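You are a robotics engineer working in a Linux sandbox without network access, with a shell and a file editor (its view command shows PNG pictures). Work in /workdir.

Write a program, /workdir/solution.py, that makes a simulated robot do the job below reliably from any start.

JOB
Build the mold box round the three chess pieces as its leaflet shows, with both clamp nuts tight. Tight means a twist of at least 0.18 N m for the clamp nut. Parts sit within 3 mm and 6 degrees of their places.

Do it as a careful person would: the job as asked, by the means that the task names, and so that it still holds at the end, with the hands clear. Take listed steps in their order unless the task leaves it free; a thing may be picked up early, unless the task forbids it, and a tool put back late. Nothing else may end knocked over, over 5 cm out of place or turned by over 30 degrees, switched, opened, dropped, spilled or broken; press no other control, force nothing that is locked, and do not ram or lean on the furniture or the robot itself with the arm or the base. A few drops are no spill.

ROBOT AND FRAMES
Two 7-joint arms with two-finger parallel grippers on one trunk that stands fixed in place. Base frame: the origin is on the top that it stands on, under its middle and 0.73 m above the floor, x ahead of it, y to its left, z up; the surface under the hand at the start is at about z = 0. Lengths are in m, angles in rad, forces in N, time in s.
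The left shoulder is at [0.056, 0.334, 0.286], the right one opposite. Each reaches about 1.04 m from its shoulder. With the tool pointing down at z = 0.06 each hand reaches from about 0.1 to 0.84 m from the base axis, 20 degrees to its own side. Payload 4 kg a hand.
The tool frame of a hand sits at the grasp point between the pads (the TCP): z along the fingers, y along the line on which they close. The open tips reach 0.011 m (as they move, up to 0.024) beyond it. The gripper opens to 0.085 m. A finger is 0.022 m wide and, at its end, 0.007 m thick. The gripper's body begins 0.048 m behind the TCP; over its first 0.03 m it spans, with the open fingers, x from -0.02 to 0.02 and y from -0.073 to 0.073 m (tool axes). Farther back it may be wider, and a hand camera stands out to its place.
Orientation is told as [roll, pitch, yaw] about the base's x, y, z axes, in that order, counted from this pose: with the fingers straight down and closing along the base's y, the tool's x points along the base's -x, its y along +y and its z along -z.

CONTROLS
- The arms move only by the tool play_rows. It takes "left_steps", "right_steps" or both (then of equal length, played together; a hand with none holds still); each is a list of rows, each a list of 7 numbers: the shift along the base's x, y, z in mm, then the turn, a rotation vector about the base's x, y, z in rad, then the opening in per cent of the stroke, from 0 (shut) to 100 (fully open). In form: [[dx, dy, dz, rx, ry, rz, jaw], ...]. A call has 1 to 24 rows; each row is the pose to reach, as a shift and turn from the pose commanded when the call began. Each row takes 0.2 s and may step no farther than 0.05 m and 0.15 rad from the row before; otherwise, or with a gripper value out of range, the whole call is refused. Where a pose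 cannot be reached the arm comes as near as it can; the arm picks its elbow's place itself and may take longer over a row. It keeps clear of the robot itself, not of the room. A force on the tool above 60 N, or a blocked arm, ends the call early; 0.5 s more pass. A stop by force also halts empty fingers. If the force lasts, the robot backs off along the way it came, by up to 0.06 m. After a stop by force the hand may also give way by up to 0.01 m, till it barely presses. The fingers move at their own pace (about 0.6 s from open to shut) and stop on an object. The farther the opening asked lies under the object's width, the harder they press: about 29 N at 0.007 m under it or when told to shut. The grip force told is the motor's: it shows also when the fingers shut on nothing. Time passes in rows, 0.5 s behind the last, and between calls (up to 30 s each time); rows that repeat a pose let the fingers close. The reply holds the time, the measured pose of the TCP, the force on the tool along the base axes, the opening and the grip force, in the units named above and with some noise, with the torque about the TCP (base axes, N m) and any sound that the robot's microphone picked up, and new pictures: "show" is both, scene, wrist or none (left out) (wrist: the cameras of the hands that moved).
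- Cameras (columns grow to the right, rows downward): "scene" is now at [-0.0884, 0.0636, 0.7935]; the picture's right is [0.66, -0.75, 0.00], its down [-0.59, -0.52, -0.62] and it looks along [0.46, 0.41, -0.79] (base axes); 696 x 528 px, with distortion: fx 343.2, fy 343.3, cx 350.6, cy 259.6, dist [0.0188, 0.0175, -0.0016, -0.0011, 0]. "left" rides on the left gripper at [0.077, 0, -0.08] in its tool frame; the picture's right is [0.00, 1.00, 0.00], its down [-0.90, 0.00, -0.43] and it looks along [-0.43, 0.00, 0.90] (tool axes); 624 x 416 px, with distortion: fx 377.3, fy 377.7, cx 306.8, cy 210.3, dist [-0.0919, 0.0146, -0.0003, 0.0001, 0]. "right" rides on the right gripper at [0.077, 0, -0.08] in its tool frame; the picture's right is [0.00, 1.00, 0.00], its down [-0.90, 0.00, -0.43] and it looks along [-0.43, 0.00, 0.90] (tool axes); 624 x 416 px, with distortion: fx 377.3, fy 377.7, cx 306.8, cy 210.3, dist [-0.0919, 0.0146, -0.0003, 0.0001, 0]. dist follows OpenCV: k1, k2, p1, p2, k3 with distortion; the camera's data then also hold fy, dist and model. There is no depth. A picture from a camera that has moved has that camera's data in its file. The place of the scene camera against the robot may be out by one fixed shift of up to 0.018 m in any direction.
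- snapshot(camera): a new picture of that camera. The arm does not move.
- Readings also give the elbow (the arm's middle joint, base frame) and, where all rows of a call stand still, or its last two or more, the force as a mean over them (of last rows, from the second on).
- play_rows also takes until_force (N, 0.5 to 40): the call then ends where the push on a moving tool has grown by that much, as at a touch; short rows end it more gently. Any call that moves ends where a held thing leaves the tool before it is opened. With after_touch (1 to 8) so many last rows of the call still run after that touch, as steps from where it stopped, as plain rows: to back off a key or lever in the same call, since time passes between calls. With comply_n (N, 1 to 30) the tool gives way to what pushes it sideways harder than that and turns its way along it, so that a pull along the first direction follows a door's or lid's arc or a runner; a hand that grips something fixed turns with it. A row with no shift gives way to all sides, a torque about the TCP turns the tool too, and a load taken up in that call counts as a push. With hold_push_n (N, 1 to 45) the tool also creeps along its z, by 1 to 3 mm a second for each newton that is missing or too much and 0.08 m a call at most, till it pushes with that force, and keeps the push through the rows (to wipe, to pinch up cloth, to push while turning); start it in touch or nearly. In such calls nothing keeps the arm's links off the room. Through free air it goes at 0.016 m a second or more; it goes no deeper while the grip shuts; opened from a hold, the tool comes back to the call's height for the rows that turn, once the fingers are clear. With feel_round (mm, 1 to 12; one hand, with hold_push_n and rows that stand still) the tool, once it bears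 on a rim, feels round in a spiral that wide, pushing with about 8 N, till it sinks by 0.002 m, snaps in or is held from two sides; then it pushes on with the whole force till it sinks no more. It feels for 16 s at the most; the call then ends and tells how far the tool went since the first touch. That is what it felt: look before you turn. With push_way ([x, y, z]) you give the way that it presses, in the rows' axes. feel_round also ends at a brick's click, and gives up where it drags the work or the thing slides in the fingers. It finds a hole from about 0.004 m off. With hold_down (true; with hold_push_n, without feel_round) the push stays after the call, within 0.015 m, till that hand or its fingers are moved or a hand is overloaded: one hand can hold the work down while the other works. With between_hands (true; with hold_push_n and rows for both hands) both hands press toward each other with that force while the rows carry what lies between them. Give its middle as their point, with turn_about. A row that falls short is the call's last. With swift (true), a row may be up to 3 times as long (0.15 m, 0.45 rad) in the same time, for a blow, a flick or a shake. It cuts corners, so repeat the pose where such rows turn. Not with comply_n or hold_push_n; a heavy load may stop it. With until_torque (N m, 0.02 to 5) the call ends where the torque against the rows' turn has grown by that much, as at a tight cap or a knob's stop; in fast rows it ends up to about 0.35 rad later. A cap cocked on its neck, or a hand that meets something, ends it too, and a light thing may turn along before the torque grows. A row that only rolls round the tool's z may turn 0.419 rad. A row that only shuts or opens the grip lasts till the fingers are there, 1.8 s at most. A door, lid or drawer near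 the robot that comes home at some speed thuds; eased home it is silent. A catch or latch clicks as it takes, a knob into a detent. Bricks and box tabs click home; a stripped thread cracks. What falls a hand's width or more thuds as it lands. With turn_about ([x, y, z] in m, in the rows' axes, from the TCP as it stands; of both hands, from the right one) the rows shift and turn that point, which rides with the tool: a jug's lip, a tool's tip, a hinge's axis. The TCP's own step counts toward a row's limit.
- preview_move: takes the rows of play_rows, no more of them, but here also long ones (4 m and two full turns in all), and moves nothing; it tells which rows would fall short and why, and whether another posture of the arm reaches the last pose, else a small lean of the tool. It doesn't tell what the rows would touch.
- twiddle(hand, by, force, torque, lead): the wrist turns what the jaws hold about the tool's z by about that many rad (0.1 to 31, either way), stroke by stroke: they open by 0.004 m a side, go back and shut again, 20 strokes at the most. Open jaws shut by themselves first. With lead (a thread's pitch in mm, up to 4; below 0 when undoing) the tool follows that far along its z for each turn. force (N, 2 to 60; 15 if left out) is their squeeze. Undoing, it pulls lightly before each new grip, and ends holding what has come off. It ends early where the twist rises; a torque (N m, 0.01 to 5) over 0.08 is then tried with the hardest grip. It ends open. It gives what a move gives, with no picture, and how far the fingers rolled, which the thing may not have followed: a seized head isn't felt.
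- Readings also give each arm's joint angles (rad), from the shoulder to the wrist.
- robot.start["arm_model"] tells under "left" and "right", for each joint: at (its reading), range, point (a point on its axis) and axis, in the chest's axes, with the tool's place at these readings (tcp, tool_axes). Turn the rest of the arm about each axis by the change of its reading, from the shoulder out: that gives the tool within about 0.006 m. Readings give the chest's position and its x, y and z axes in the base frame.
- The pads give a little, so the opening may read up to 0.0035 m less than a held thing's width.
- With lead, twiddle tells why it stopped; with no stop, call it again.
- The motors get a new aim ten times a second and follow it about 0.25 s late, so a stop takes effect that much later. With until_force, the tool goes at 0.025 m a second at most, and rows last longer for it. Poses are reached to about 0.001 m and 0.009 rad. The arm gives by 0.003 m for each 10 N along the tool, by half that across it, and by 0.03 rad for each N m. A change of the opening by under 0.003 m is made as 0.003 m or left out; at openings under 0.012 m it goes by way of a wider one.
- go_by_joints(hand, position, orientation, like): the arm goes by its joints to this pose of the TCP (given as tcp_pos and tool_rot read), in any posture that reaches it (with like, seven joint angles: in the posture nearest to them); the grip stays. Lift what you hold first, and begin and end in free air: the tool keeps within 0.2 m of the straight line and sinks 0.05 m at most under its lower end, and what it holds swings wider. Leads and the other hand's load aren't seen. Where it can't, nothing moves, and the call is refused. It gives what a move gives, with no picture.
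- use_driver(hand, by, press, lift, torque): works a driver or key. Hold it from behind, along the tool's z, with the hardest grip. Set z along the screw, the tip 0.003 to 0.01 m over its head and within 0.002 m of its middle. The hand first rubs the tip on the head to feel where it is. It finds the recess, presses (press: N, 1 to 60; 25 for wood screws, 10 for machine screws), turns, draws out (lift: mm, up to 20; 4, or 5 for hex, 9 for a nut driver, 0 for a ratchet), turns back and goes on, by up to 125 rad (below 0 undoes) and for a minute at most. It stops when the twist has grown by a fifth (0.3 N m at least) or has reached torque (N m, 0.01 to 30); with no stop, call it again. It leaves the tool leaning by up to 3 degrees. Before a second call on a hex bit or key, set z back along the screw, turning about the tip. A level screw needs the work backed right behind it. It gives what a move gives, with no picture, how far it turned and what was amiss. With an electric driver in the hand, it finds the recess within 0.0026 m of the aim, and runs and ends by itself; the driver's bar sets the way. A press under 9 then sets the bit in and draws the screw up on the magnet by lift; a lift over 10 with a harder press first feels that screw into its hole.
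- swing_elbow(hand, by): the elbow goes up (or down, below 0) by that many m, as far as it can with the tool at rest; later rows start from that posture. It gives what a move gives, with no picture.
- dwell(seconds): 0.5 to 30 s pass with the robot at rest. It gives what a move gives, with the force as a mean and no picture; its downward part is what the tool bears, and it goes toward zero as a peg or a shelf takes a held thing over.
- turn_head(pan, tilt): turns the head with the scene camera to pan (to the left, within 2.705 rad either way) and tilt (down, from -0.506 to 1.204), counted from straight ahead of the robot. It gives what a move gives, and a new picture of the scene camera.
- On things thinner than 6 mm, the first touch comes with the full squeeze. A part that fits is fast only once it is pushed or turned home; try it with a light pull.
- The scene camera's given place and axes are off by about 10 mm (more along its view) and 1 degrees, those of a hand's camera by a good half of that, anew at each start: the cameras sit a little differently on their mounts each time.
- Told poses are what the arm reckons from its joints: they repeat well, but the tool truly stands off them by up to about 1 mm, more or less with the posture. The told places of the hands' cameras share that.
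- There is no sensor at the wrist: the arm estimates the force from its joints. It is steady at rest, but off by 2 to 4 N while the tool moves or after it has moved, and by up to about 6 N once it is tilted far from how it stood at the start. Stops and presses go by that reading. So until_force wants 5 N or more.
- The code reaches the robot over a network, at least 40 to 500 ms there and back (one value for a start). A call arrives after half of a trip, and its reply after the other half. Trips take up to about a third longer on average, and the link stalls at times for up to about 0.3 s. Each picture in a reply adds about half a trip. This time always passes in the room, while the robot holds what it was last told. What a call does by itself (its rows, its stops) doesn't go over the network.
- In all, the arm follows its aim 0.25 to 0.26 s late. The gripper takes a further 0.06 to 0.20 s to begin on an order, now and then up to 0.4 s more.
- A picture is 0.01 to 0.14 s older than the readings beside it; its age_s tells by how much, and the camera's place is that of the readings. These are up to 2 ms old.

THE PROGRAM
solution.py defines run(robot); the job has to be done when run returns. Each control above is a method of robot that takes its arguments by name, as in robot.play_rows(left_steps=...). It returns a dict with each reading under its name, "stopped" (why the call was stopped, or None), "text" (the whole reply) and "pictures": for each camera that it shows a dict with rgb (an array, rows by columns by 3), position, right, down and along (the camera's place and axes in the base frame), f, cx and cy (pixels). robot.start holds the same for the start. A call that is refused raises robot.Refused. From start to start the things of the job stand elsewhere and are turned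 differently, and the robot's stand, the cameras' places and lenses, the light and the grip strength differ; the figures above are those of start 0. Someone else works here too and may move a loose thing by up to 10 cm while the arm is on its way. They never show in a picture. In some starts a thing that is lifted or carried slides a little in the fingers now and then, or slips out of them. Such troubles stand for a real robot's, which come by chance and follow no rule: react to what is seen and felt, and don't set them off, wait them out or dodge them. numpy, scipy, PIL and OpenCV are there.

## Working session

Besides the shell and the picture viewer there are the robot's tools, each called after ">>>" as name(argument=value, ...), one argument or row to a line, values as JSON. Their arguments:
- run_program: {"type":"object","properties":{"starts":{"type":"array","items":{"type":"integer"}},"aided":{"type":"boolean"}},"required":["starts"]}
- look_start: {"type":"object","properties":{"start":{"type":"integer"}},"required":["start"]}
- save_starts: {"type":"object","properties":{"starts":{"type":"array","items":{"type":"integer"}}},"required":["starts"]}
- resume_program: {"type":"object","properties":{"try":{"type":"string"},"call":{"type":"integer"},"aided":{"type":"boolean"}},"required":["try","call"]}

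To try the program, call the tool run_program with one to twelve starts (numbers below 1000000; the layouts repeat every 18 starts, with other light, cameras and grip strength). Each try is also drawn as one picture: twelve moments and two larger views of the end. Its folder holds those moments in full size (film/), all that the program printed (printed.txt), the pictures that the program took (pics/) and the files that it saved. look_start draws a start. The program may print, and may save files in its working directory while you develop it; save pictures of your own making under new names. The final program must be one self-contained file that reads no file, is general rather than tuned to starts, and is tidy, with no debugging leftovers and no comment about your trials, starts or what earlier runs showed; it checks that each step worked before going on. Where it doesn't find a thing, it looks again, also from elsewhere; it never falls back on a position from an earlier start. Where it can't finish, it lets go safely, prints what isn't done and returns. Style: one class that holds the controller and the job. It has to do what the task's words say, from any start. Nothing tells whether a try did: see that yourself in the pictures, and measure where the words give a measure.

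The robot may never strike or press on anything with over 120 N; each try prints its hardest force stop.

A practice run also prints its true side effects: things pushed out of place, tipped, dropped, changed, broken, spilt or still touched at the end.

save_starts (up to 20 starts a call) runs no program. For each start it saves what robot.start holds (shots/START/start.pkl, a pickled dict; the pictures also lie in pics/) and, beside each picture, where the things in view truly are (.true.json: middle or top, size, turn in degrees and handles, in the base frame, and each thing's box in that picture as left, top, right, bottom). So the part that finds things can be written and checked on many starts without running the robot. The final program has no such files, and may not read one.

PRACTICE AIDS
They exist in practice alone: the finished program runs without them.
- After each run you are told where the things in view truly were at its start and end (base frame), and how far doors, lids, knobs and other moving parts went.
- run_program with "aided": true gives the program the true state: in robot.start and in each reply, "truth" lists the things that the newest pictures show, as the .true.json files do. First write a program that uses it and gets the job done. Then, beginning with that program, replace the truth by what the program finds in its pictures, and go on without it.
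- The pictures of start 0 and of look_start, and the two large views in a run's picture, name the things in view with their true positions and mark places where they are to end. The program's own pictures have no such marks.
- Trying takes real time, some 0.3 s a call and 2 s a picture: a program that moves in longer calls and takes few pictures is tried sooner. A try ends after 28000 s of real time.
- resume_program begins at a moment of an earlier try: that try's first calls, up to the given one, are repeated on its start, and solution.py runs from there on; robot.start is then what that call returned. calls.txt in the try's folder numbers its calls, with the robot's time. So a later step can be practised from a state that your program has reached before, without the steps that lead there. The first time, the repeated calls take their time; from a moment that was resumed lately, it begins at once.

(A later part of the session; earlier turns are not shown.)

```bash
cd /workdir; cat src/50_class.py | head -520
```

```text
# ----------------------------------------------------------------------------
# The job
# ----------------------------------------------------------------------------

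FLIGHT = 0.112          # the least height of the hand and its load on their way, above the studs
HIGH = 0.42             # a height from which the arm may go by its joints, above the leaflets
MOST_LEAN = 1.08        # rad from straight down that the tool may lean
MOST_ROLL = 1.9         # rad that the upper arm may roll before it counts as turned over
TOUCH = 9               # N that end a careful descent
AWKWARD = 4.5           # the cost of a plan above which a stop on the way is thought of
SAG = 0.02              # m by which a load that has shifted may hang lower
CRANK_OPENING = 0.036   # m between the pads as they swing round a nut
PITCH = 1.0             # mm a turn, of the studs' thread
SNUG, TIGHT, FIRM = 0.12, 0.18, 0.21    # N m: a nut that bears, the least that will do, and the aim
SETBACKS = 16           # how many steps may go wrong before the job is given up
ROUNDS, TIME_LIMIT = 120, 3600          # the most steps and seconds that it may take


class MoldBoxBuilder:
    """The controller and the job. A step that goes wrong raises RuntimeError and is tried anew."""

    def __init__(self, robot):
        self.robot = robot
        self.readings = dict(robot.start)
        chest = pose_of(robot.start["chest position"], np.array(robot.start["chest axes"]).T)
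        self.arms = {hand: arm_of(robot.start["arm_model"][hand], chest) for hand in HANDS}
        self.trunk, self.feet = trunk_cloud(self.arms.values()), trunk_bodies(self.arms.values())
        self.parked = {hand: self.arm_cloud(hand) for hand in HANDS}
        self.jaws = {hand: STROKE for hand in HANDS}
        self.casts = {camera: [] for camera in HANDS + ("scene",)}
        self.mounts = {}
        self.active = None
        self.load = None
        self.table, self.base = thing_of("table", np.eye(4)), thing_of("base", np.eye(4))
        self.seats = leaflet_seats(self.base)
        self.things, self.overview, self.album = [], [], []
        self.area = np.zeros((0, 2))
        self.last_seen = {}
        self.failed, self.layovers = [], []
        self.upset = False
        self.clamped = self.tight = False

    # ---- Controller ----

    def call(self, control, **arguments):
        try:
            reply = getattr(self.robot, control)(**arguments)
        except self.robot.Refused as refusal:
            raise RuntimeError(f"{control} was refused: {refusal}") from refusal
        self.readings.update(reply)
        return reply

    def tool(self, hand):
        return pose_of(self.readings[hand + "_tcp_pos"], tool_rotation(*self.readings[hand + "_tool_rot"][::-1]))

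    def joints(self, hand):
        return np.array(self.readings[hand + "_joint angles"])

    def width(self, hand):
        return self.readings[hand + "_gripper_width"]

    def row(self, hand, pose, opening):
        step = step_between(self.tool(hand), pose)
        return np.r_[1000 * step[:3], step[3:], 100 * opening / STROKE].tolist()

    def play(self, hand, poses, **options):
        """Plays one row for each pose; tells whether the hand got to the last."""
        for batch in np.array_split(np.array(poses), (len(poses) + 23) // 24):
            rows = [self.row(hand, pose, self.jaws[hand]) for pose in batch]
            stopped = self.call("play_rows", **{hand + "_steps": rows}, **options)["stopped"]
            if stopped or (np.abs(step_between(self.tool(hand), batch[-1])) > [0.005] * 3 + [0.04] * 3).any():
                return False
        return True

    def follow_path(self, hand, path, stride=0.03):
        return self.play(hand, paced(path, stride, True) + path[-1:])

    def move(self, hand, goal, stride=0.03):
        return self.follow_path(hand, line(self.tool(hand), goal), stride)

    def descend(self, hand, goal, stride=0.005):
        """Goes straight to a pose, or to where the hand or its load first bears on something."""
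        return self.play(hand, paced(line(self.tool(hand), goal), stride, False), until_force=TOUCH)

    def at_height(self, hand, z):
        return shifted(self.tool(hand), UP * (z - self.tool(hand)[2, 3]))

    def set_jaws(self, hand, opening):
        self.jaws[hand] = min(opening, STROKE)
        self.play(hand, [self.tool(hand)] * 2)

    def hand_boxes(self, hand):
        return gripper_boxes(self.load.width if self.load else self.jaws[hand])

    def flight(self):
        return max([FLIGHT] + [height_of(KINDS[part.kind], part.pose)[1] + 0.012 for part in self.things if part.astray])

    def headroom(self, hand, pose):
        """How far the hand and its load are above the height of flight."""
        low = lowest(pose, self.hand_boxes(hand))
        if self.load:
            low = min(low, height_of(KINDS[self.load.kind], pose @ self.load.grip)[0])
        return low - self.flight()

    def rise(self, hand):
        """Takes the hand straight up to the height of flight."""
        short = -self.headroom(hand, self.tool(hand))
        if short > 0.002:
            self.move(hand, shifted(self.tool(hand), UP * short), 0.015)

    def arm_cloud(self, hand):
        tool, elbow = self.tool(hand), self.readings[hand + "_elbow"]
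        wrist = carry(tool, (0, 0, -0.31))
        return np.vstack([rod(self.arms[hand].shoulder, elbow, 0.07), rod(elbow, wrist, 0.06),
                          rod(wrist, carry(tool, (0, 0, -0.08)), 0.11)])

    def cloud(self, hand=None, without=(), above=-1.0):
        """Points on all that a hand could run into while the other one is parked."""
        points = np.vstack([carry(thing.pose, KINDS[thing.kind].cloud) for thing in all_but(self.things, without)]
                           + [self.trunk] + [self.parked[other] for other in HANDS if hand not in (None, other)])
        return points[points[:, 2] > above]

    def forearm_clear(self, hand, joints):
        elbow, wrist = chain(self.arms[hand], joints)[0][[3, 5]]
        return min(elbow[2], wrist[2]) > 0.34 or all(
            distance_to_line(carry(leaflet.pose, KINDS["leaflet"].cloud), elbow, wrist) > 0.062
            for leaflet in self.known("leaflet"))

    def passable(self, hand, path, cloud):
        """Whether the joints can follow a path without turning the arm over, and with all of it in the clear."""
        arm, joints, boxes = self.arms[hand], self.joints(hand), self.hand_boxes(hand)
        least, most_roll = min(slack(arm, joints) - 0.01, 0.05), max(abs(joints[2]) + 0.2, MOST_ROLL)
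        for pose in path:
            joints = follow(arm, joints, pose, 6)
            if slack(arm, joints) < least or abs(joints[2]) > most_roll or not self.forearm_clear(hand, joints):
                return False
        poses = path[::2] + path[-1:]
        gaps = [box_gap(pose, boxes, cloud) for pose in poses]
        if self.load:
            gaps = np.minimum(gaps, [box_gap(pose @ self.load.grip, KINDS[self.load.kind].box, cloud) for pose in poses])
        return min(gaps) >= min(0.012, gaps[0] - 0.002, gaps[-1] - 0.002)

    def porch(self, hand, pose, cloud):
        """A pose beside a cramped one, turned alike, where the hand has more room."""
        options = [pose] + [shifted(pose, (*step, 0)) for step in circle(0.08, sides=12)]
        cramped = box_gap(pose, self.hand_boxes(hand), cloud) < 0.03
        return min(options, key=lambda option: self.strain(hand, option, STROKE, cloud)[0]) if cramped else pose

    def find_route(self, hand, goal):
        start, cloud = self.tool(hand), self.cloud(hand, above=FLIGHT - 0.01)
        floor = max(pose[2, 3] - self.headroom(hand, pose) for pose in (start, goal))
        ends = [(start, goal), (self.porch(hand, start, cloud), self.porch(hand, goal, cloud))]
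        for height, extra_turn, (first, last), pivot in product(
                (floor, floor + 0.07, floor + 0.19), (0, 2 * np.pi, -2 * np.pi), ends, (None, self.arms[hand].shoulder)):
            path = line(start, first)[:-1] + route(first, last, height, extra_turn, pivot) + line(last, goal)[1:]
            if self.passable(hand, path, cloud):
                return path
        return None

    def bearing(self, hand, pose):
        """The direction from a shoulder to the wrist, kept off the mast between the arms."""
        bearing = np.arctan2(*(carry(pose, (0, 0, -0.31)) - self.arms[hand].shoulder)[1::-1])
        return max(bearing, -1.2) if hand == "left" else min(bearing, 1.2)

    def resting_pose(self, hand, bearing, radius, yaw):
        return pose_of(self.arms[hand].shoulder * [1, 1, 0] + [radius * np.cos(bearing), radius * np.sin(bearing), HIGH],
                       tool_rotation(yaw))

    def swing(self, hand, joints):
        """Goes by the joints to a posture high up; tells whether the robot found a way."""
        pose = chain(self.arms[hand], joints)[2]
        if min(pose[2, 3], self.tool(hand)[2, 3]) < HIGH - 0.04:
            return False
        try:
            self.call("go_by_joints", hand=hand, position=pose[:3, 3].tolist(), orientation=tool_angles(pose).tolist(),
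                      like=joints.tolist())
        except RuntimeError:
            return False
        return True

    def unwind(self, hand, bearing, radius=0.4):
        """Goes high up and from there to an easy posture at a bearing, in short stages if need be."""
        arm, pose = self.arms[hand], self.tool(hand)
        if pose[2, 3] < HIGH - 0.02:
            high = self.resting_pose(hand, self.bearing(hand, pose), 0.4, tool_angles(pose)[2])
            self.follow_path(hand, self.find_route(hand, high) or route(pose, high, HIGH, 0))
        goal = upright_posture(arm, self.resting_pose(hand, bearing, radius, bearing + np.pi))
        if not self.swing(hand, goal):
            start = self.joints(hand)
            for stage in np.linspace(start, goal, int(np.abs(goal - start).max() / 0.8) + 2)[1:]:
                self.swing(hand, stage)

    def travel(self, hand, goal):
        """Takes a hand through free air to a pose, with the other hand parked."""
        if self.active not in (None, hand):
            self.park(self.active)
        self.active = hand
        self.rise(hand)
        for attempt in range(3):
            self.check_load(hand)
            rolled_over = abs(self.joints(hand)[2]) > MOST_ROLL and not self.load and attempt == 0
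            path = None if rolled_over else self.find_route(hand, goal)
            arrived = path is not None and self.follow_path(hand, path, 0.03 if self.load else 0.045)
            self.check_load(hand)
            if arrived:
                if abs(self.joints(hand)[2]) > 0.5:
                    self.call("swing_elbow", hand=hand, by=0.3)
                return
            if path and self.readings["stopped"]:
                met = np.argmin([np.abs(step_between(self.tool(hand), pose)).sum() for pose in path])
                self.follow_path(hand, [self.tool(hand)] + path[met::-1])
                raise RuntimeError(f"the {hand} arm met something on its way")
            self.unwind(hand, self.bearing(hand, goal))
        raise RuntimeError(f"the {hand} hand found no way")

    def park(self, hand):
        self.rise(hand)
        self.unwind(hand, 1.6 if hand == "left" else -1.6, 0.27)
        self.parked[hand], self.active = self.arm_cloud(hand), None

    def strain(self, hand, pose, opening, cloud, least=0.001):
        """How awkward a pose is for the joints and how cramped (infinite where it can't be had), and its posture."""
        joints = upright_posture(self.arms[hand], pose)
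        margin = slack(self.arms[hand], joints)
        gap = box_gap(pose, gripper_boxes(opening), cloud) if margin > 0.08 and self.forearm_clear(hand, joints) else 0
        return 0.08 / margin + 0.004 / gap if gap > least else np.inf, joints

    def effort(self, hand, joints):
        """How far a hand has to go and to turn for a posture."""
        return 0.06 * np.abs(joints - self.joints(hand)).max() + (0.3 if self.active not in (None, hand) else 0)

    # ---- Looking ----

    def look(self, camera, picture=None):
        picture = picture or self.robot.snapshot(camera=camera)["pictures"][camera]
        self.casts[camera].append(colour_cast(picture["rgb"]))
        view = view_of(picture, np.median(self.casts[camera], axis=0))
        view.camera, view.pose = camera, view.told @ self.mounts.get(camera, np.eye(4))
        if camera in HANDS:
            view.fingers, view.yaw = [(finger_mesh(self.width(camera)), self.tool(camera))], tool_angles(self.tool(camera))[2]
        return view

    def look_round(self):
        """Pictures of the whole table from the head."""
        return [self.look("scene", self.call("turn_head", pan=pan, tilt=1.0)["pictures"]["scene"])
                for pan in (0.75, 0.0, -0.75)]

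    def bodies(self, *without):
        if self.load:
            self.load.pose = self.tool(self.active) @ self.load.grip
        return [body_of(thing) for thing in all_but(self.things + [self.load], without) if thing] + self.feet

    def vantages(self, hand, target, distance, unlike, aslant):
        """Poses from which a hand's camera sees a point, best first, from other sides than some earlier views."""
        cloud, found = self.cloud(hand, above=FLIGHT - 0.01), []
        for slant in sorted((0.0, 0.3, -0.3, 0.6, -0.6, 0.9, -0.9), key=lambda slant: abs(slant - aslant)):
            for yaw in np.arange(0.15, 2 * np.pi, np.pi / 8):
                pose = aimed_tool(target, distance * (1 + 0.4 * slant ** 2), yaw, slant)
                pose = shifted(pose, (carry(pose, CAMERA_AT) - target) * max(0, -self.headroom(hand, pose))
                               / (carry(pose, CAMERA_AT) - target)[2])
                cost, joints = self.strain(hand, pose, STROKE, cloud, 0.02)
                camera = carry(pose, CAMERA_AT)
                if cost < np.inf and distance_to_line(cloud, 0.6 * target + 0.4 * camera, camera) > 0.025:
                    cost += sum(np.exp(3 * np.cos(yaw - view.yaw) - 3) for view in unlike)
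                    found.append((cost + abs(slant - aslant) + self.effort(hand, joints), pose))
            if len(found) >= 10:
                break
        return sorted(found, key=lambda option: option[0])

    def look_at(self, target, distance, hands=None, unlike=(), aslant=0.0):
        """A picture of a point from the hand that is best placed for it, or None."""
        options = [(cost, hand, pose) for hand in hands or ([self.active] if self.load else self.mounts)
                   for cost, pose in self.vantages(hand, target, distance, unlike, aslant)[:2]]
        loaded = self.load
        for _, hand, pose in sorted(options, key=lambda option: option[0])[:2]:
            try:
                self.travel(hand, pose)
                return self.look(hand)
            except RuntimeError as trouble:
                if loaded and not self.load:
                    raise
                print(trouble)
        return None

    def looks_at(self, target, distance, count, aslant=0.0, earlier=()):
        """Some earlier pictures of a point, and so many more from other sides."""
        views = list(earlier)
        for _ in range(count):
            view = self.look_at(target, distance, unlike=views, aslant=aslant)
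            views += [view] if view else []
        return views

    def fit_holder(self, holder, view, pose, doubt, reaches=(8, 4, 2.5)):
        """Fits the rack by its walls, or the base with its posts and frame; under a held frame, with all its parts."""
        things = self.riders(holder) or [holder]
        if holder is self.base:
            things = [holder] + [part for part in self.riders(holder)
                                 if self.holds("frame") or part.kind in ("post", "frame")]
        return fit([view], mesh_on(holder.pose, things), pose, doubt, self.bodies(*things), reaches)

    def find_base(self, view):
        """The base's pose as one picture shows it, from afar or with a camera yet to be calibrated."""
        pose = search([view], KINDS["base"], [body_of(leaflet) for leaflet in self.known("leaflet")])[0]
        if np.cos(yaw_of(pose) - yaw_of(self.base.pose)) < 0:
            pose = pose @ flat_pose(0, 0, 0, np.pi)
        results = []
        for yaw in (0,) if any(seat.part for seat in self.seats) else (0, np.pi):
            rough = self.fit_holder(self.base, view, pose @ flat_pose(0, 0, 0, yaw), doubt_of(12, 12, 1, 4), (16, 12, 6))
            results.append(self.fit_holder(self.base, view, rough.pose, doubt_of(5, 5, 2, 2), (6, 3, 2.5)))
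        return min(results, key=lambda result: result.miss)

    def calibrate(self):
        """Finds how each hand's camera sits on its mount, from looks at the base from all round."""
        sightings, self.album = [], []
        for hand in HANDS:
            views = []
            for along in (0.05, -0.05, 0.03, -0.03, 0.0, 0.0):
                view = self.look_at(carry(self.base.pose, (along, 0, 0)), 0.27 + 0.01 * len(views), [hand], views)
                if view is None:
                    break
                views.append(view)
                result = self.find_base(view)
                if result.support > 0.7:
                    self.album.append(view)
                    sightings.append((hand, view.told, inverse(view.pose) @ result.pose))
                    self.base.pose = levelled(result.pose, 0)
                if sum(sighting[0] == hand for sighting in sightings) == 4:
                    break
        if len(sightings) < 3:
            raise RuntimeError("the mold base was not seen well enough")
        self.base.pose, mounts, error = solve_mounts(sightings, self.base.pose)
        if error > 0.004:
            raise RuntimeError("the looks at the mold base don't agree")
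        self.mounts = mounts
        for view in self.album:
            view.pose = view.told @ mounts[view.camera]

    def get_bearings(self):
        """Finds the leaflets and the base from the head, then calibrates the hand cameras."""
        for hand in HANDS:
            self.move(hand, self.at_height(hand, HIGH))
            self.park(hand)
        self.things, self.overview = [], self.look_round()
        for _ in range(4):
            pose, score = search(self.overview, KINDS["leaflet"], self.bodies())
            if score < 0.6:
                break
            result = fit(self.overview, KINDS["leaflet"].mesh, pose, doubt_of(25, 0.5, 0.3, 10), self.bodies(), (16, 10, 6, 3))
            self.things.append(thing_of("leaflet", result.pose))
        self.base.pose, score = search(self.overview, KINDS["base"], self.bodies())
        if score < 0.25:
            raise RuntimeError("the mold base is not in sight")
        self.things.append(self.base)
        self.call("turn_head", pan=float(np.arctan2(*self.base.pose[1::-1, 3])), tilt=1.0)
        self.calibrate()

    def survey(self):
        """Looks over the table round the base till all the kit is found."""
        for name in ("frame", "rack"):
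            self.locate(name, self.overview + self.album)
        for view in self.album:
            self.notice(view)
        for target in self.lookouts(self.base.pose[:3, 3])[1:]:
            if not any(self.missing(seat.kind) for seat in self.seats):
                break
            view = self.look_at(target, 0.42)
            if view:
                self.album.append(view)
                for name in ("frame", "rack"):
                    self.locate(name, [view])
                self.notice(view)
        for leaflet in self.known("leaflet"):
            results = [fit(self.album, KINDS["leaflet"].mesh, leaflet.pose @ flat_pose(*shift), doubt_of(15, 0.5, 0.3, 3),
                           self.bodies(leaflet), (16, 8, 4, 2.5)) for shift in ((0, 0), *circle(0.015, sides=4))]
            best = max(results, key=lambda result: result.support)
            if best.support > 0.35:
                leaflet.pose = best.pose
        standing = [thing for thing in self.things if thing.kind in ("base", "rack", "frame", "post") or (
            thing.kind in PARTS[IVORY] and sum(agreement(view, *body_of(thing))[0] > 0.6 for view in self.album) > 1)]
        self.area = np.vstack([carry(thing.pose, KINDS[thing.kind].mesh.points)[:, :2] for thing in standing])

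    def near_kit(self, point):
        return -0.05 < point[0] < 0.8 and np.linalg.norm(point[:2] - self.base.pose[:2, 3]) < KIT_RADIUS

    def lookouts(self, centre):
        """Points of the table round the base to look at, nearest to a centre first."""
        points = [centre * [1, 1, 0] + [0.2 * i, 0.24 * j, 0] for i, j in product(range(-4, 5), repeat=2)]
        points = [point for point in points if self.near_kit(point)]
        return sorted(points, key=lambda point: np.linalg.norm(point - centre) + (point[0] < 0.02))

    def locate(self, name, views):
        """Finds the rack or the frame, if it is still missing, roughly in some pictures; then measures it."""
        near = self.base.pose[:3, 3]
        pose, score = (None, 0) if self.known(name) else search(views, KINDS[name], self.bodies(), near)
        views = self.looks_at(pose[:3, 3], 0.33, 2) if score > 0.3 else []
        pose, score = search(views, KINDS[name], self.bodies(), near) if views else (None, 0)
        if score > 0.4:
            self.things += (fit_rack if name == "rack" else fit_frame)(views, pose, self.bodies())
        if not self.known("rest"):
            self.things += [thing_of("rest", levelled(frame.pose, 0)) for frame in self.known("frame")]
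        self.album += views

    # ---- Keeping track of things ----

    def known(self, kind):
        return [thing for thing in self.things if thing.kind == kind]

    def holds(self, kind):
        return self.load is not None and self.load.kind == kind

    def loose(self, kind):
        return all_but(self.known(kind), [seat.part for seat in self.seats])

    def riders(self, holder):
        """The parts that sit in the base or in the rack."""
        if holder is self.base:
            return [seat.part for seat in self.seats if seat.part]
        return [wall for name in PARTS[ORANGE] for wall in self.loose(name) if not wall.astray]

    def spare(self, kind):
        return len(self.known(kind)) - sum(seat.kind == kind for seat in self.seats)

    def missing(self, kind):
        return self.spare(kind) < 0

    def forget(self, part):
        self.things, self.last_seen[part.kind] = all_but(self.things, [part]), middle_of(part)

    def review(self, view, colour):
        """Brings the small loose parts of a colour up to date with a picture."""
        names = SMALL_PARTS[colour]
        for part in [part for name in names for part in self.loose(name) if not part.astray]:
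            distance = np.linalg.norm(middle_of(part) - view.pose[:3, 3])
            score, seen = agreement(view, *body_of(part), self.bodies(part))
            farther = distance > 1.1 * part.seen_from
            if seen < 0.7 or (score > 0.8 and farther) or distance > 0.6:
                continue
            pixel = project(view, carry(part.pose, KINDS[part.kind].cloud.mean(0)))
            found = recognise(view, pixel, [part.kind] if farther else names, part.pose[2, 3], self.bodies(part))
            if found:
                adopt(part, view, *found)
            elif score < 0.5 or (distance < 0.3 and not part.sure):
                self.forget(part)

    def notice(self, view):
        """Reviews the small loose parts in a picture, and takes note of new ones that stand on the table."""
        for colour, names in SMALL_PARTS.items():
            self.review(view, colour)
            for pixel in blobs(view, colour, self.bodies()):
                found = recognise(view, pixel, names, 0.0, self.bodies())
                if found and self.near_kit(found[1][:3, 3]) and all(
                        box_gap(thing.pose, KINDS[thing.kind].box, carry(found[1], [(0, 0, 0.003)])) > 0.006
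                        for thing in self.things if thing.kind not in ("leaflet", "frame", "rest")):
                    self.things.append(thing_of(None, np.eye(4)))
                    adopt(self.things[-1], view, *found)

    def seek(self, name):
        """Looks for a part, near where it was last seen, then farther off and from other sides."""
        colour = next(colour for colour, names in PARTS.items() if name in names)
        centre, views = self.last_seen.get(name, self.base.pose[:3, 3]), []
        for part in [part for other in SMALL_PARTS.get(colour, ()) for part in self.loose(other)]:
            if name in self.last_seen and not part.sure and np.linalg.norm(middle_of(part) - centre) < 0.15:
                self.forget(part)
        for part in [part for other in SMALL_PARTS.get(colour, ()) if self.spare(other) > 0 for part in self.loose(other)]:
            for view in self.looks_at(middle_of(part), 0.22, 1, 0.3):
                self.notice(view)
            if not self.missing(name):
                return
        for distance in (0.38, 0.3):
            tried = []
            for target in [centre * [1, 1, 0]] + self.lookouts(centre):
                view = self.look_at(target, distance, unlike=views[-2:])
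                if view is None:
                    continue
                views.append(view)
                if colour in SMALL_PARTS:
                    self.review(view, colour)
                else:
                    self.locate("frame" if name == "frame" else "rack", [view])
                for spot in sorted((on_level(view, pixel, 0.02) for pixel in blobs(view, colour, self.bodies())),
                                   key=lambda spot: np.linalg.norm(spot - centre)):
                    names = [other for other in PARTS[colour] if self.missing(other)]
                    new = self.near_kit(spot) and all(np.linalg.norm(spot - other) > 0.03 for other in tried)
                    if names and new and len(tried) < 8:
                        tried.append(spot)
                        ends = [on_level(view, project(view, spot), z) for z in (0, 0.08)]
                        self.examine(names, np.linspace(*ends, 64))
                if not any(self.missing(other) for other in PARTS[colour]):
                    return
            if not self.missing(name):
                return
        raise RuntimeError(f"no {name} was found")

    def examine(self, names, spots, part=None):
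        """Looks from three sides at what lies near a row of spots, or at a known part, and takes note of it."""
        target = spots[np.abs(spots[:, 2] - 0.02).argmin()]
        distance = 0.2 + 1.2 * max(0, KINDS[names[-1]].half.max() - 0.04)
        colour = next(colour for colour in PARTS if names[0] in PARTS[colour])
        views, guesses = self.looks_at(target, distance, 1, 0.6), []
        if not part and views and shows_nothing(views[0], spots, colour, self.bodies()):
            return
        views = self.looks_at(target, distance, 2, 0.6, views)
        if part:
            self.forget(part)
            guesses = [part.pose]
        elif colour == ORANGE:
            guesses = [pose_at(slot) for slot in self.stops(names[0], np.eye(3), [])]
        found = len(views) > 1 and make_out(views, names, spots, self.bodies(), guesses)
        if found and all(np.linalg.norm(middle_of(other) - middle_of(thing_of(*found))) > 0.005
                         for name in names for other in self.known(name)):
            self.settle(*found)

    def settle(self, name, pose):
        """Takes note of a part: it is in a free seat, or in the rack, or stands upright, or else it is astray."""
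        kind, part = KINDS[name], thing_of(name, pose)
        upright = min((pose @ way for way in kind.turns), key=tilt_of)
        seats = [seat for seat in self.seats if seat.kind == name and seat.part is None
                 and apart(upright, pose_at(seat)) < 0.004
```

```bash
cd /workdir; cat src/50_class.py | sed -n 521,800p
```

```text
                 and abs(upright[2, 3] - seat.pose[2, 3]) < 0.003 + seat.stop * seat.threaded]
        slots = [slot for rack in self.known("rack") if "wall" in name for slot in rack_places(rack, name, np.eye(3))
                 if np.abs((inverse(pose_at(slot)) @ upright)[1:3, 3]).max() < 0.003 and apart(upright, pose_at(slot)) < 0.04]
        if tilt_of(upright) < 0.1 and seats:
            seats[0].part, part.pose = part, pose_at(seats[0])
        elif tilt_of(upright) < 0.1 and slots:
            part.pose = pose_at(slots[0]) @ flat_pose((inverse(pose_at(slots[0])) @ upright)[0, 3], 0)
        elif name == "frame":
            part.pose = upright
        elif tilt_of(upright) < 0.1 and "wall" not in name:
            part.pose = grounded(kind, levelled(upright))
        else:
            part.astray = part.sure = True
            if len(kind.spins) == ROUND:
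                part.pose = pose @ flat_pose(0, 0, 0, np.arctan2(pose[2, 1], pose[2, 0]))
            elif "wall" in name:
                part.pose = laid_flat(kind, pose)
        self.things.append(part)

    def track(self, holder, view, guess=None):
        """Brings the pose of the base or the rack, and of the parts in it, up to date; tells whether it was seen."""
        start = holder.pose if guess is None else guess
        firm = 0.33 if holder is not self.base else 0.25 if self.holds("frame") else 0.45
        for doubt, count in ((doubt_of(1, 0.4, 0.1, 0.15), 40), (doubt_of(3, 0.4, 0.1, 1.5), 120)):
            result = self.fit_holder(holder, view, start, doubt)
            if result.support > 0.55 and result.firmness > firm and result.count >= count:
                pose = levelled(result.pose, 0)
                for part in self.riders(holder):
                    part.pose = pose @ inverse(holder.pose) @ part.pose
                holder.pose = pose
                return True
        return False

    def watch_base(self, views):
        """Adds a picture of the whole base to some views; the base is searched for if it has been moved."""
        for distance in (0.3, 0.36, 0.42):
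            view = self.look_at(self.base.pose[:3, 3], distance, unlike=views)
            if view is not None:
                views.append(view)
                if self.track(self.base, view) or self.track(self.base, view, levelled(self.find_base(view).pose, 0)):
                    return view
        raise RuntimeError("the mold base was not found")

    def sits(self, seat, view):
        """Whether a picture shows a seat's part in place, or None where too little of it is in sight."""
        part, others = seat.part, self.bodies(seat.part)
        if "wall" in seat.kind:
            return shows_wall(view, part, others)
        result = fit([view], KINDS[seat.kind].face, part.pose, doubt_of(1.5, 0.5, 0.5, 1.5), others, (6, 3, 2.5))
        if result.count < 40:
            return None
        return bool(result.support > 0.45 and apart(result.pose, part.pose) < 0.0025)

    def looks_right(self, view, newest):
        """Whether a picture shows the newest part in its seat, and no other one out of place."""
        return self.track(self.base, view) and self.sits(newest, view) and not any(
            self.sits(seat, view) is False for seat in all_but(self.seats, [newest]) if seat.part)

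    def inspect(self):
        """Looks at the parts on the base; a seat whose part is plainly not in it is free again."""
        seats, views = [seat for seat in self.seats if seat.part], []
        verdicts, covered = [[] for _ in seats], any(seat.kind == "frame" for seat in seats)
        for _ in range(3):
            view = self.watch_base(views)
            for seat, said in zip(seats, verdicts):
                said.append(True in said or self.sits(seat, view))
            if all(True in said or (covered and False not in said) for said in verdicts):
                return
        for seat, said in zip(seats, verdicts):
            if True not in said and said.count(False) >= 2:
                print(f"a {seat.kind} is not in its seat")
                self.forget(seat.part)
                seat.part, self.clamped, self.tight = None, False, False

    # ---- Planning ----

    def hover_over(self, kind, pose, grasp, width):
        """The tool's pose over a grasp, high enough for the part to clear everything."""
        low = min(lowest(pose @ grasp, gripper_boxes(width)), height_of(kind, pose)[0])
        return shifted(pose @ grasp, UP * (self.flight() - low))

    def handling(self, hand, kind, pose, grasp, width, room, cloud):
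        """The strain of holding a part at a pose in this grasp and of the way up from there, and the posture."""
        opening = min(width + room, STROKE)
        cost, joints = self.strain(hand, pose @ grasp, opening, cloud)
        if cost < np.inf:
            cost = max(cost, self.strain(hand, self.hover_over(kind, pose, grasp, width), opening, cloud)[0])
        return cost, joints

    def mistrust(self, hand, pose):
        """How like a grasp is to those that went wrong."""
        return sum(np.exp(4 * np.trace(pose[:3, :3].T @ other[:3, :3]) - 12) for used, other in self.failed
                   if used == hand and apart(pose, other) < 0.02)

    def toll(self, part, place):
        """The cost of taking a part to a place; it grows each time that one has been put down there on its way.

        A part astray is first stood up, for a sure grasp; only a wall may go straight to its seat if need be.
        """
        if part.astray and place.holder is self.base:
            return AWKWARD if "wall" in part.kind else np.inf
        return place.toll + 2 * sum(np.allclose(pose_at(place), pose, atol=0.02) for pose in self.layovers)

    def plan(self, parts, places, gone=(), enough=0.0, memo=None, cramped=False):
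        """The easiest way to take one of the parts to one of the places, or None; a cost under `enough` will do."""
        if not places:
            return None
        kind, grasps = KINDS[parts[0].kind], grasps_of(parts[0].kind, cramped)
        ways = [(place, place.pose @ way) for place in places for way in kind.turns[:1 if cramped else None]]
        ends = [shifted(place.holder.pose @ way, UP * place.stop) for place, way in ways]
        leans = np.array([leans_of(grasps, end, 0, 0.01 if place.threaded else MOST_LEAN, 0.7 if cramped else 0.1)
                          + self.toll(parts[0], place) for end, (place, _) in zip(ends, ways)])
        picks, clouds, memo, best = [], {}, {} if memo is None else memo, SimpleNamespace(cost=np.inf)

        def arrival(hand, n, k, w):
            key = hand, n, ((ends[w] @ grasps.poses[k]).round(3) + 0.0).tobytes()
            if key not in memo:
                memo[key] = self.handling(hand, kind, ends[w], grasps.poses[k], grasps.widths[k], kind.room,
                                          clouds[hand, n])
            return memo[key]

        for (n, part), hand in product(enumerate(parts), self.mounts):
            floor = height_of(kind, part.pose)[0] if part.astray else 0
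            clouds[hand, n] = self.cloud(hand, [part, *gone])
            for twist in [0] if part.astray else kind.twists:
                costs = leans_of(grasps, part.pose, floor, MOST_LEAN, 0.7) + grasps.poor + 4 * abs(twist)
                bounds, twist = costs + leans.min(0) + 0.4, flat_pose(0, 0, 0, twist)
                picks += [(bounds[k], costs[k], hand, n, twist, k) for k in np.flatnonzero(bounds < np.inf)]
        for bound, cost, hand, n, twist, k in sorted(picks, key=lambda pick: pick[0]):
            if best.cost <= max(bound, enough):
                break
            part, grasp, width = parts[n], grasps.poses[k], grasps.widths[k]
            if enough and all(arrival(hand, n, k, w)[0] == np.inf for w in np.flatnonzero(leans[:, k] < np.inf)):
                continue
            strain, joints = self.handling(hand, kind, part.pose @ twist, grasp, width, grasps.room, clouds[hand, n])
            if strain == np.inf:
                continue
            cost += strain + self.effort(hand, joints) + self.mistrust(hand, part.pose @ twist @ grasp)
            for w in np.argsort(leans[:, k]):
                if cost + leans[w, k] + 0.2 >= best.cost:
                    break
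                strain, posture = arrival(hand, n, k, w)
                total = cost + leans[w, k] + strain + (0.04 * np.abs(posture - joints).max() if strain < np.inf else 0)
                if total < best.cost:
                    best = SimpleNamespace(cost=total, hand=hand, part=part, grasp=twist @ grasp, twist=twist,
                                           width=width, opening=min(width + grasps.room, STROKE), cramped=cramped,
                                           place=ways[w][0], way=ways[w][1])
        return best if best.cost < np.inf else None

    def plan_for(self, parts, seats):
        """A plan to take a part to a seat, or else to a stop from where it can be brought nearer to one."""
        name, goals, plan = parts[0].kind, list(seats), self.plan(parts, seats)
        gone, memo = parts if len(parts) == 1 else [], {}
        for stance in KINDS[name].stances if plan is None or plan.cost > AWKWARD else ():
            stops = self.stops(name, stance, gone)
            for stop in stops:
                onward = self.plan([thing_of(name, pose_at(stop), stop.astray)], goals, gone, AWKWARD, memo)
                stop.toll = onward.cost if onward else np.inf
            stops = [stop for stop in stops if stop.toll < np.inf]
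            detour = self.plan(parts, stops)
            if detour:
                return detour if plan is None or detour.cost < plan.cost - 1 else plan
            goals += stops
        return plan

    def plan_step(self, seats):
        """A plan for one of a step's parts. Those astray come first, but may wait if they are not on the base."""
        names = dict.fromkeys(seat.kind for seat in seats)
        groups = [[part] for name in names for part in self.loose(name) if part.astray]
        groups += filter(None, ([part for part in self.loose(name) if not part.astray] for name in names))
        for parts in groups:
            plan = self.plan_for(parts, [seat for seat in seats if seat.kind == parts[0].kind])
            if plan or (parts[0].astray and box_gap(self.base.pose, KINDS["base"].box, [middle_of(parts[0])]) < 0.01):
                break
        plan = plan or self.plan_to_free(parts[0])
        if plan is None:
            for part in parts:
                self.forget(part)
            raise RuntimeError(f"there is no way to take the {parts[0].kind}")
        return plan

    def plan_to_free(self, part):
        """A plan to lift a part out of a cramped spot as it lies, or else to take a neighbour out of its way."""
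        def gap(other):
            return box_gap(other.pose, KINDS[other.kind].box, carry(part.pose, KINDS[part.kind].cloud), 0.07)

        near = [other for names in SMALL_PARTS.values() for name in names for other in self.loose(name) if gap(other) < 0.07]
        for thing in [part] + sorted(all_but(near, [part]), key=gap):
            plan = self.plan([thing], self.table_places(thing.kind, thing.pose[:3, :3], [thing], 12), cramped=True)
            if plan:
                return plan
        return None

    def stops(self, name, stance, gone):
        """Free places where a part can be put down in a stance: a wall on edge in the rack, all else on the table."""
        if "wall" not in name or abs(stance[2, 1]) > 0.5:
            return self.table_places(name, stance, gone, 1 if stance[2, 2] > 0.9 and len(KINDS[name].turns) == ROUND else 6)
        racks = self.known("rack")
        cloud = self.cloud(None, gone + racks)
        return [place for rack in racks for place in rack_places(rack, name, stance)
                if box_gap(pose_at(place), KINDS[name].box, cloud) > 0.008]

    def table_places(self, name, stance, gone, bearings):
        """Free places on the table for a part in a stance, at so many bearings each."""
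        kind, cloud = KINDS[name], self.cloud(None, gone)
        poses = [resting(kind, turn((0, 0, 2 * np.pi * k / bearings)) @ stance, (*spot, 0))
                 for spot in self.free_spots(cloud) for k in range(bearings)]
        return [place_of(name, self.table, pose, astray=stance[2, 2] < 0.999 or "wall" in name)
                for pose in poses if box_gap(pose, kind.box, cloud) > 0.008]

    def free_spots(self, cloud):
        """A few points of the table among the kit's things that have room round them and are easy to reach."""
        grid = np.dstack(np.meshgrid(*map(np.arange, self.area.min(0), self.area.max(0), (0.015, 0.015)))).reshape(-1, 2)
        grid = grid[Delaunay(self.area).find_simplex(grid) >= 0]
        room = KDTree(cloud[cloud[:, 2] < 0.15, :2]).query(grid)[0]
        reach = np.abs([np.linalg.norm(grid - arm.shoulder[:2], axis=1) - 0.45 for arm in self.arms.values()])
        costs, spots = np.where(room > 0.03, reach.min(0) + 0.3 * reach.max(0) - 5 * room.clip(0, 0.08), np.inf), []
        while len(spots) < 6 and costs.min() < np.inf:
            spots.append(grid[costs.argmin()])
            costs[np.linalg.norm(grid - spots[-1], axis=1) < 0.07] = np.inf
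        return spots

    # ---- Handling ----

    def measure(self, part, view):
        """Brings a part's pose up to date from close by; tells whether it is sure."""
        if part.astray:
            part.sure = shows_part(view, part, self.bodies(part))
        elif part.kind == "frame":
            result = fit([view], *body_of(part), doubt_of(4, 2, 3, 3), self.bodies(part), axes=part.pose)
            part.sure = result.support > 0.6
            if part.sure:
                part.pose = grounded(KINDS["frame"], result.pose)
        elif "wall" in part.kind:
            part.sure = self.track(self.known("rack")[0], view)
        self.notice(view)
        part.doubts += not part.sure
        if part.doubts >= 3:
            self.forget(part)
        return part.sure and any(thing is part for thing in self.things)

    def approach(self, seats):
        """Hovers over a part for one of the seats; returns the plan once a close look bears it out, else None."""
        plan = self.plan_step(seats)
        name, kind = plan.part.kind, KINDS[plan.part.kind]
        places = [seat for seat in seats if seat.kind == name] if plan.place.holder is self.base else [plan.place]
        for _ in range(4):
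            part, hand = plan.part, plan.hand
            self.jaws[hand] = plan.opening
            self.failed.append((hand, part.pose @ plan.grasp))
            self.travel(hand, self.hover_over(kind, part.pose, plan.grasp, plan.width))
            if not self.measure(part, self.look(hand)) or part.kind != name:
                return None
            self.failed.pop()
            plan = self.plan([part], places, cramped=plan.cramped)
            if plan is None:
                return None
            step = step_between(self.tool(hand), self.hover_over(kind, part.pose, plan.grasp, plan.width))
            if plan.hand == hand and np.linalg.norm(step[:3]) < 0.02 and np.linalg.norm(step[3:]) < 0.3:
                return plan
        return None

    def check_load(self, hand):
        if self.load and self.width(hand) < self.load.width - 0.0042:
            name, self.load = self.load.kind, None
            self.last_seen[name] = self.tool(hand)[:3, 3] * [1, 1, 0]
            raise RuntimeError(f"the {name} slipped out of the fingers")

    def reach_round(self, hand, part, grasp):
        """Lets the open fingers down round a part."""
        goal = part.pose @ grasp
        self.descend(hand, goal)
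        if np.linalg.norm(self.tool(hand)[:3, 3] - goal[:3, 3]) > 0.0035:
            raise RuntimeError(f"the fingers did not get round the {part.kind}")

    def grip(self, plan):
        """Comes down between the pads' planes, looks once more and shuts the fingers on a part."""
        hand, part, kind = plan.hand, plan.part, KINDS[plan.part.kind]
        goal = part.pose @ plan.grasp
        way = UP - goal[2, 1] * goal[:3, 1]
```

```bash
cd /workdir; cat src/50_class.py | sed -n 801,1094p
```

```text
        clear = height_of(kind, part.pose)[1] + 0.012 - lowest(goal, gripper_boxes(plan.width))
        self.jaws[hand] = plan.opening
        self.move(hand, self.hover_over(kind, part.pose, plan.grasp, plan.width))
        self.descend(hand, shifted(goal, way * clear / way[2]), 0.01)
        if not shows_part(self.look(hand), part, self.bodies(part)):
            raise RuntimeError(f"the {part.kind} is not where it was")
        self.reach_round(hand, part, plan.grasp)
        self.set_jaws(hand, 0)
        if not -0.0042 < self.width(hand) - plan.width < 0.002:
            raise RuntimeError(f"the fingers did not close on the {part.kind}")

    def pick(self, plan):
        """Takes a part up. One that can't be taken is forgotten, so that it is looked for anew."""
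        hand, part = plan.hand, plan.part
        self.failed.append((hand, part.pose @ plan.grasp))
        try:
            self.grip(plan)
        finally:
            self.forget(part)
        self.failed.pop()
        part.pose = part.pose @ plan.twist
        holder, depth = self.table, 0.0
        if "wall" in part.kind and not part.astray:
            holder, depth = self.known("rack")[0], (RACK_TOP - RACK_FLOOR) / 1000
        part.home = place_of(part.kind, holder, inverse(holder.pose) @ part.pose, depth, astray=part.astray)
        part.grip = part.taken = inverse(self.tool(hand)) @ part.pose
        self.load, part.width = part, plan.width
        self.rise(hand)
        self.check_load(hand)

    def feel_grip(self, hand, view):
        """Brings the load's pose in the fingers up to date; it is taken to have slid only where that is plain."""
        part, tool = self.load, self.tool(hand)
        face, others, pads = face_of(part), self.bodies(part), tool @ pose_of((0, 0, 0.018))
        result = fit([view], face, tool @ part.taken, np.array([1.5, 0.8, 0.4, 2, 3, 2]) / 1000, others, axes=tool)
        if "wall" not in part.kind and result.miss > 0.3:
            slid = min((fit([view], face, pads @ nudge([0, 0, slide, 0, swing, 0]) @ inverse(pads) @ tool @ part.taken,
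                            np.array([2, 0.8, 3, 4, 80, 4]) / 1000, others, (10, 5, 2.5), pads)
                        for slide, swing in product((0.002, 0.007, 0.012), (0, -0.14, 0.14))), key=lambda fitted: fitted.miss)
            if slid.count >= 60 and slid.support > 0.5 and slid.miss < result.miss - 0.11:
                result = slid
                part.grip = part.taken = inverse(tool) @ slid.pose
        if result.count >= 60 and result.support < 0.35:
            self.give_up_grip(hand)
        if result.support > 0.5 and result.firmness > 0.4:
            part.grip = inverse(tool) @ result.pose
        return result

    def give_up_grip(self, hand):
        """Ends a step whose load can't be made out in the fingers; it is to be laid on a free spot of the table."""
        part, kind, cloud = self.load, KINDS[self.load.kind], self.cloud(hand)
        part.grip, part.astray = inverse(self.tool(hand)) @ shifted(part.pose, -SAG * UP), True
        part.home = min(self.table_places(part.kind, part.pose[:3, :3], [], 12), default=part.home, key=lambda place: (
            self.handling(hand, kind, place.pose, inverse(part.grip), part.width, kind.room, cloud)[0]
            - 30 * box_gap(place.pose, kind.box, cloud, 0.08)))
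        part.home.pose = shifted(part.home.pose, -SAG * UP)
        raise RuntimeError(f"the {part.kind} has shifted in the fingers")

    def insert(self, hand, place, way):
        """Lets the load down into a seat or a slot, from right above it."""
        part, holder, high, unslid = self.load, place.holder, self.tool(hand)[2, 3], self.load.grip

        def goal(height, aside=0.0):
            across = pose_at(place)[:3, 1] * aside
            return shifted(holder.pose @ way, UP * height + across) @ inverse(part.grip)

        def seated():
            self.check_load(hand)
            short, run = self.tool(hand)[2, 3] - goal(place.stop)[2, 3], place.depth - place.stop
            return short < min(run / 2, max(0.005, run / 4))

        for aside in (0, 0, 0) if holder is self.base else (0, 0.0015, -0.0015, 0.003, -0.003):
            for height in (place.depth + 0.012, place.depth + 0.004):
                view = self.look(hand)
                if not self.track(holder, view) and holder is self.base and height > place.depth + 0.01:
                    self.watch_base([])
                    self.travel(hand, shifted(goal(0), UP * (high - goal(0)[2, 3])))
                    view = self.look(hand)
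                    self.track(holder, view)
                self.feel_grip(hand, view)
                self.descend(hand, goal(height, aside), 0.01)
                self.check_load(hand)
            slide = max(0, (self.tool(hand) @ (unslid - part.grip))[2, 3])
            self.descend(hand, goal(place.stop - 0.0015 - slide, aside), 0.003)
            if not seated() and part.width < 0.04:
                self.play(hand, [self.tool(hand)] * 2, hold_push_n=TOUCH, feel_round=3, push_way=[0, 0, -1])
                self.descend(hand, self.at_height(hand, goal(place.stop - 0.0015)[2, 3]), 0.003)
            if seated():
                return
            self.move(hand, self.at_height(hand, high), 0.012)
            self.check_load(hand)
        raise RuntimeError(f"the {part.kind} did not go into its place")

    def lower(self, hand, goal):
        """Lets the load down to a pose of the tool, or till it bears on something."""
        if self.descend(hand, shifted(goal, UP * 0.02), 0.01):
            self.descend(hand, shifted(goal, UP * -0.0015), 0.003)
        self.check_load(hand)

    def release(self, hand, pose):
        part, self.load = self.load, None
        part.pose, part.sure, part.seen_from, part.doubts = pose, False, np.inf, 0
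        self.things.append(part)
        self.set_jaws(hand, part.width + KINDS[part.kind].room * 0.7)

    def deliver(self, hand, place, way):
        """Carries the load to a place and lets go of it there. One that was astray is to be looked over."""
        part, pose = self.load, place.holder.pose @ way
        self.travel(hand, self.hover_over(KINDS[part.kind], pose, inverse(part.grip), part.width))
        if place.depth:
            self.insert(hand, place, way)
        else:
            self.lower(hand, pose @ inverse(part.grip))
        if place.threaded:
            self.roll(hand, 0.5 * np.sign(self.joints(hand)[6] or 1), hold_push_n=6)
        self.release(hand, pose_at(place))
        if place.holder is self.base:
            place.part = part
        part.astray = place.astray or (part.astray and place.holder is not self.base)

    def press_home(self, hand, seat):
        """Follows a wall that was let go in its grooves with the tips of the shut fingers, down to its full depth."""
        self.rise(hand)
        self.set_jaws(hand, 0)
        goal = shifted(self.tool(hand), UP * (WALL_TOP / 1000 - 0.001 - lowest(self.tool(hand), gripper_boxes(0))))
        self.descend(hand, goal, 0.01)
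        if self.tool(hand)[2, 3] > goal[2, 3] + 0.003:
            seat.part.astray, seat.part = True, None
            raise RuntimeError(f"the {seat.kind} did not go all the way down")

    def let_go(self):
        """Frees the working hand. A part that is still in it goes back, or at least down where the hand is."""
        hand = self.active
        try:
            if self.load:
                self.deliver(hand, self.load.home, self.load.home.pose)
        except RuntimeError as trouble:
            print(trouble)
        if self.load:
            part = self.load
            self.lower(hand, shifted(self.tool(hand), -UP * (self.headroom(hand, self.tool(hand)) + self.flight())))
            self.release(hand, self.tool(hand) @ part.grip)
            part.astray = True
        if hand:
            if self.jaws[hand] == 0:
                self.set_jaws(hand, self.width(hand) + 0.014)
            self.rise(hand)

    # ---- The clamp nuts ----

    def roll(self, hand, angle, **options):
        tool, count = self.tool(hand), int(abs(angle) / 0.3) + 1
        self.play(hand, [tool @ flat_pose(0, 0, 0, angle * (k + 1) / count) for k in range(count)], **options)

    def twiddle(self, hand, turns, torque):
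        """Turns the nut between the fingers by so many turns, or till it takes a torque; tells whether it did."""
        left, way = 2 * np.pi * abs(turns), np.sign(turns)
        for _ in range(int(abs(turns)) + 2):
            reply = self.call("twiddle", hand=hand, by=float(way * min(left, 12.5)), force=25,
                              torque=torque, lead=float(way * PITCH))
            self.jaws[hand], left = self.width(hand), left - abs(reply["fingers rolled"])
            if reply["stopped"] and "twist" not in reply["stopped"]:
                raise RuntimeError(f"the nut could not be turned: {reply['stopped']}")
            if reply["stopped"] or left < 0.3:
                break
        return bool(reply["stopped"])

    def take_nut(self, seat):
        """Brings open fingers round a nut on its stud; returns the hand."""
        kind = KINDS["nut"]
        plan = self.plan([seat.part], [seat])
        if not plan:
            raise RuntimeError("there is no way to the nut")
        self.jaws[plan.hand] = plan.width + 0.012
        for _ in range(3):
            self.travel(plan.hand, self.hover_over(kind, seat.part.pose, plan.grasp, plan.width))
            if self.track(self.base, self.look(plan.hand)):
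                self.move(plan.hand, shifted(seat.part.pose @ plan.grasp, UP * 0.022))
                self.reach_round(plan.hand, seat.part, plan.grasp)
                return plan.hand
            self.watch_base([])
        raise RuntimeError("the mold box could not be made out over the nut")

    def screw_down(self, seat):
        """Turns a nut till it bears on the frame; returns the hand, whose open fingers are still round it."""
        hand = self.take_nut(seat)
        if not self.twiddle(hand, 9, SNUG):
            raise RuntimeError("the nut does not come down on the frame")
        return hand

    def crank(self, hand):
        """One firm stroke on a nut. Pads that shut while the wrist is already rolling slip less on it."""
        self.set_jaws(hand, CRANK_OPENING)
        self.roll(hand, -0.5)
        start = self.tool(hand)
        rows = [self.row(hand, start @ flat_pose(0, 0, 0, angle), opening)
                for angle, opening in ((0.25, CRANK_OPENING), (0.5, 0), (0.75, 0), (1.0, 0))]
        self.call("play_rows", **{hand + "_steps": rows})
        self.set_jaws(hand, CRANK_OPENING)
        self.roll(hand, -0.5)

    def tighten(self, seat):
        """Tightens a nut; tells whether it was felt to take the twist that counts as tight."""
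        hand = self.screw_down(seat)
        tight = self.twiddle(hand, 0.08, FIRM)
        for _ in range(4):
            if not tight:
                for _ in range(3):
                    self.crank(hand)
                tight = self.twiddle(hand, 0.04, TIGHT)
        self.rise(hand)
        return tight

    def clamp(self):
        """Tightens the nuts in turn; a single one would lever the frame up over the nearer wall."""
        first, second = self.seats[-2:]
        hand = self.screw_down(second)
        self.twiddle(hand, -0.4, SNUG)
        self.rise(hand)
        self.tight = all([self.tighten(seat) for seat in (first, second, first)][1:])
        self.clamped = True

    # ---- The steps ----

    def fill(self, seats):
        """Brings a part to one of a step's free seats, or one stop nearer to them, and checks the result."""
        plan = self.approach(seats)
        if plan is None:
            return
        hand, place = plan.hand, plan.place
        self.pick(plan)
        self.deliver(hand, place, plan.way)
        if place.threaded:
            self.twiddle(hand, 5, SNUG)
        elif place.stop:
            self.press_home(hand, place)
        self.rise(hand)
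        if not place.part:
            self.layovers.append(pose_at(place))
        elif len(seats) == 1 or not self.looks_right(self.look(hand), place):
            self.inspect()

    def advance(self):
        """Does the next thing that the job needs; tells whether there was one."""
        steps = ([seat for seat in self.seats if seat.kind in step and seat.part is None] for step in STEPS)
        free = next(filter(None, steps), [])
        missing = [seat.kind for seat in free if self.missing(seat.kind)]
        unsure = [part for part in self.things if part.astray and not part.sure]
        if not self.mounts:
            self.get_bearings()
        elif not len(self.area):
            self.survey()
        elif self.upset:
            self.let_go()
            self.inspect()
        elif unsure:
            self.examine([unsure[0].kind], np.tile(middle_of(unsure[0]), (64, 1)), unsure[0])
        elif missing:
            self.seek(missing[0])
        elif free:
            self.fill(free)
        elif not self.clamped:
            self.clamp()
            self.inspect()
        else:
            return False
        self.upset = False
        return True

    def run(self):
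        troubles = []
        for _ in range(ROUNDS):
            try:
                if self.readings["t"] > TIME_LIMIT or not self.advance():
                    break
            except (RuntimeError, ValueError, cv2.error) as trouble:
                print(trouble)
                troubles.append(str(trouble))
                self.upset = True
                if len(troubles) >= SETBACKS or troubles[-4:] == 4 * troubles[-1:]:
                    break
        try:
            self.let_go()
            if self.active:
                self.park(self.active)
        except RuntimeError as trouble:
            print(trouble)
        undone = [f"a {seat.kind} is not in place" for seat in self.seats if seat.part is None]
        undone += [] if self.tight else ["the clamp nuts were not felt to be tight"]
        print("Not done: " + "; ".join(undone) if undone else "The mold box is built and clamped.")


def run(robot):
    MoldBoxBuilder(robot).run()
```

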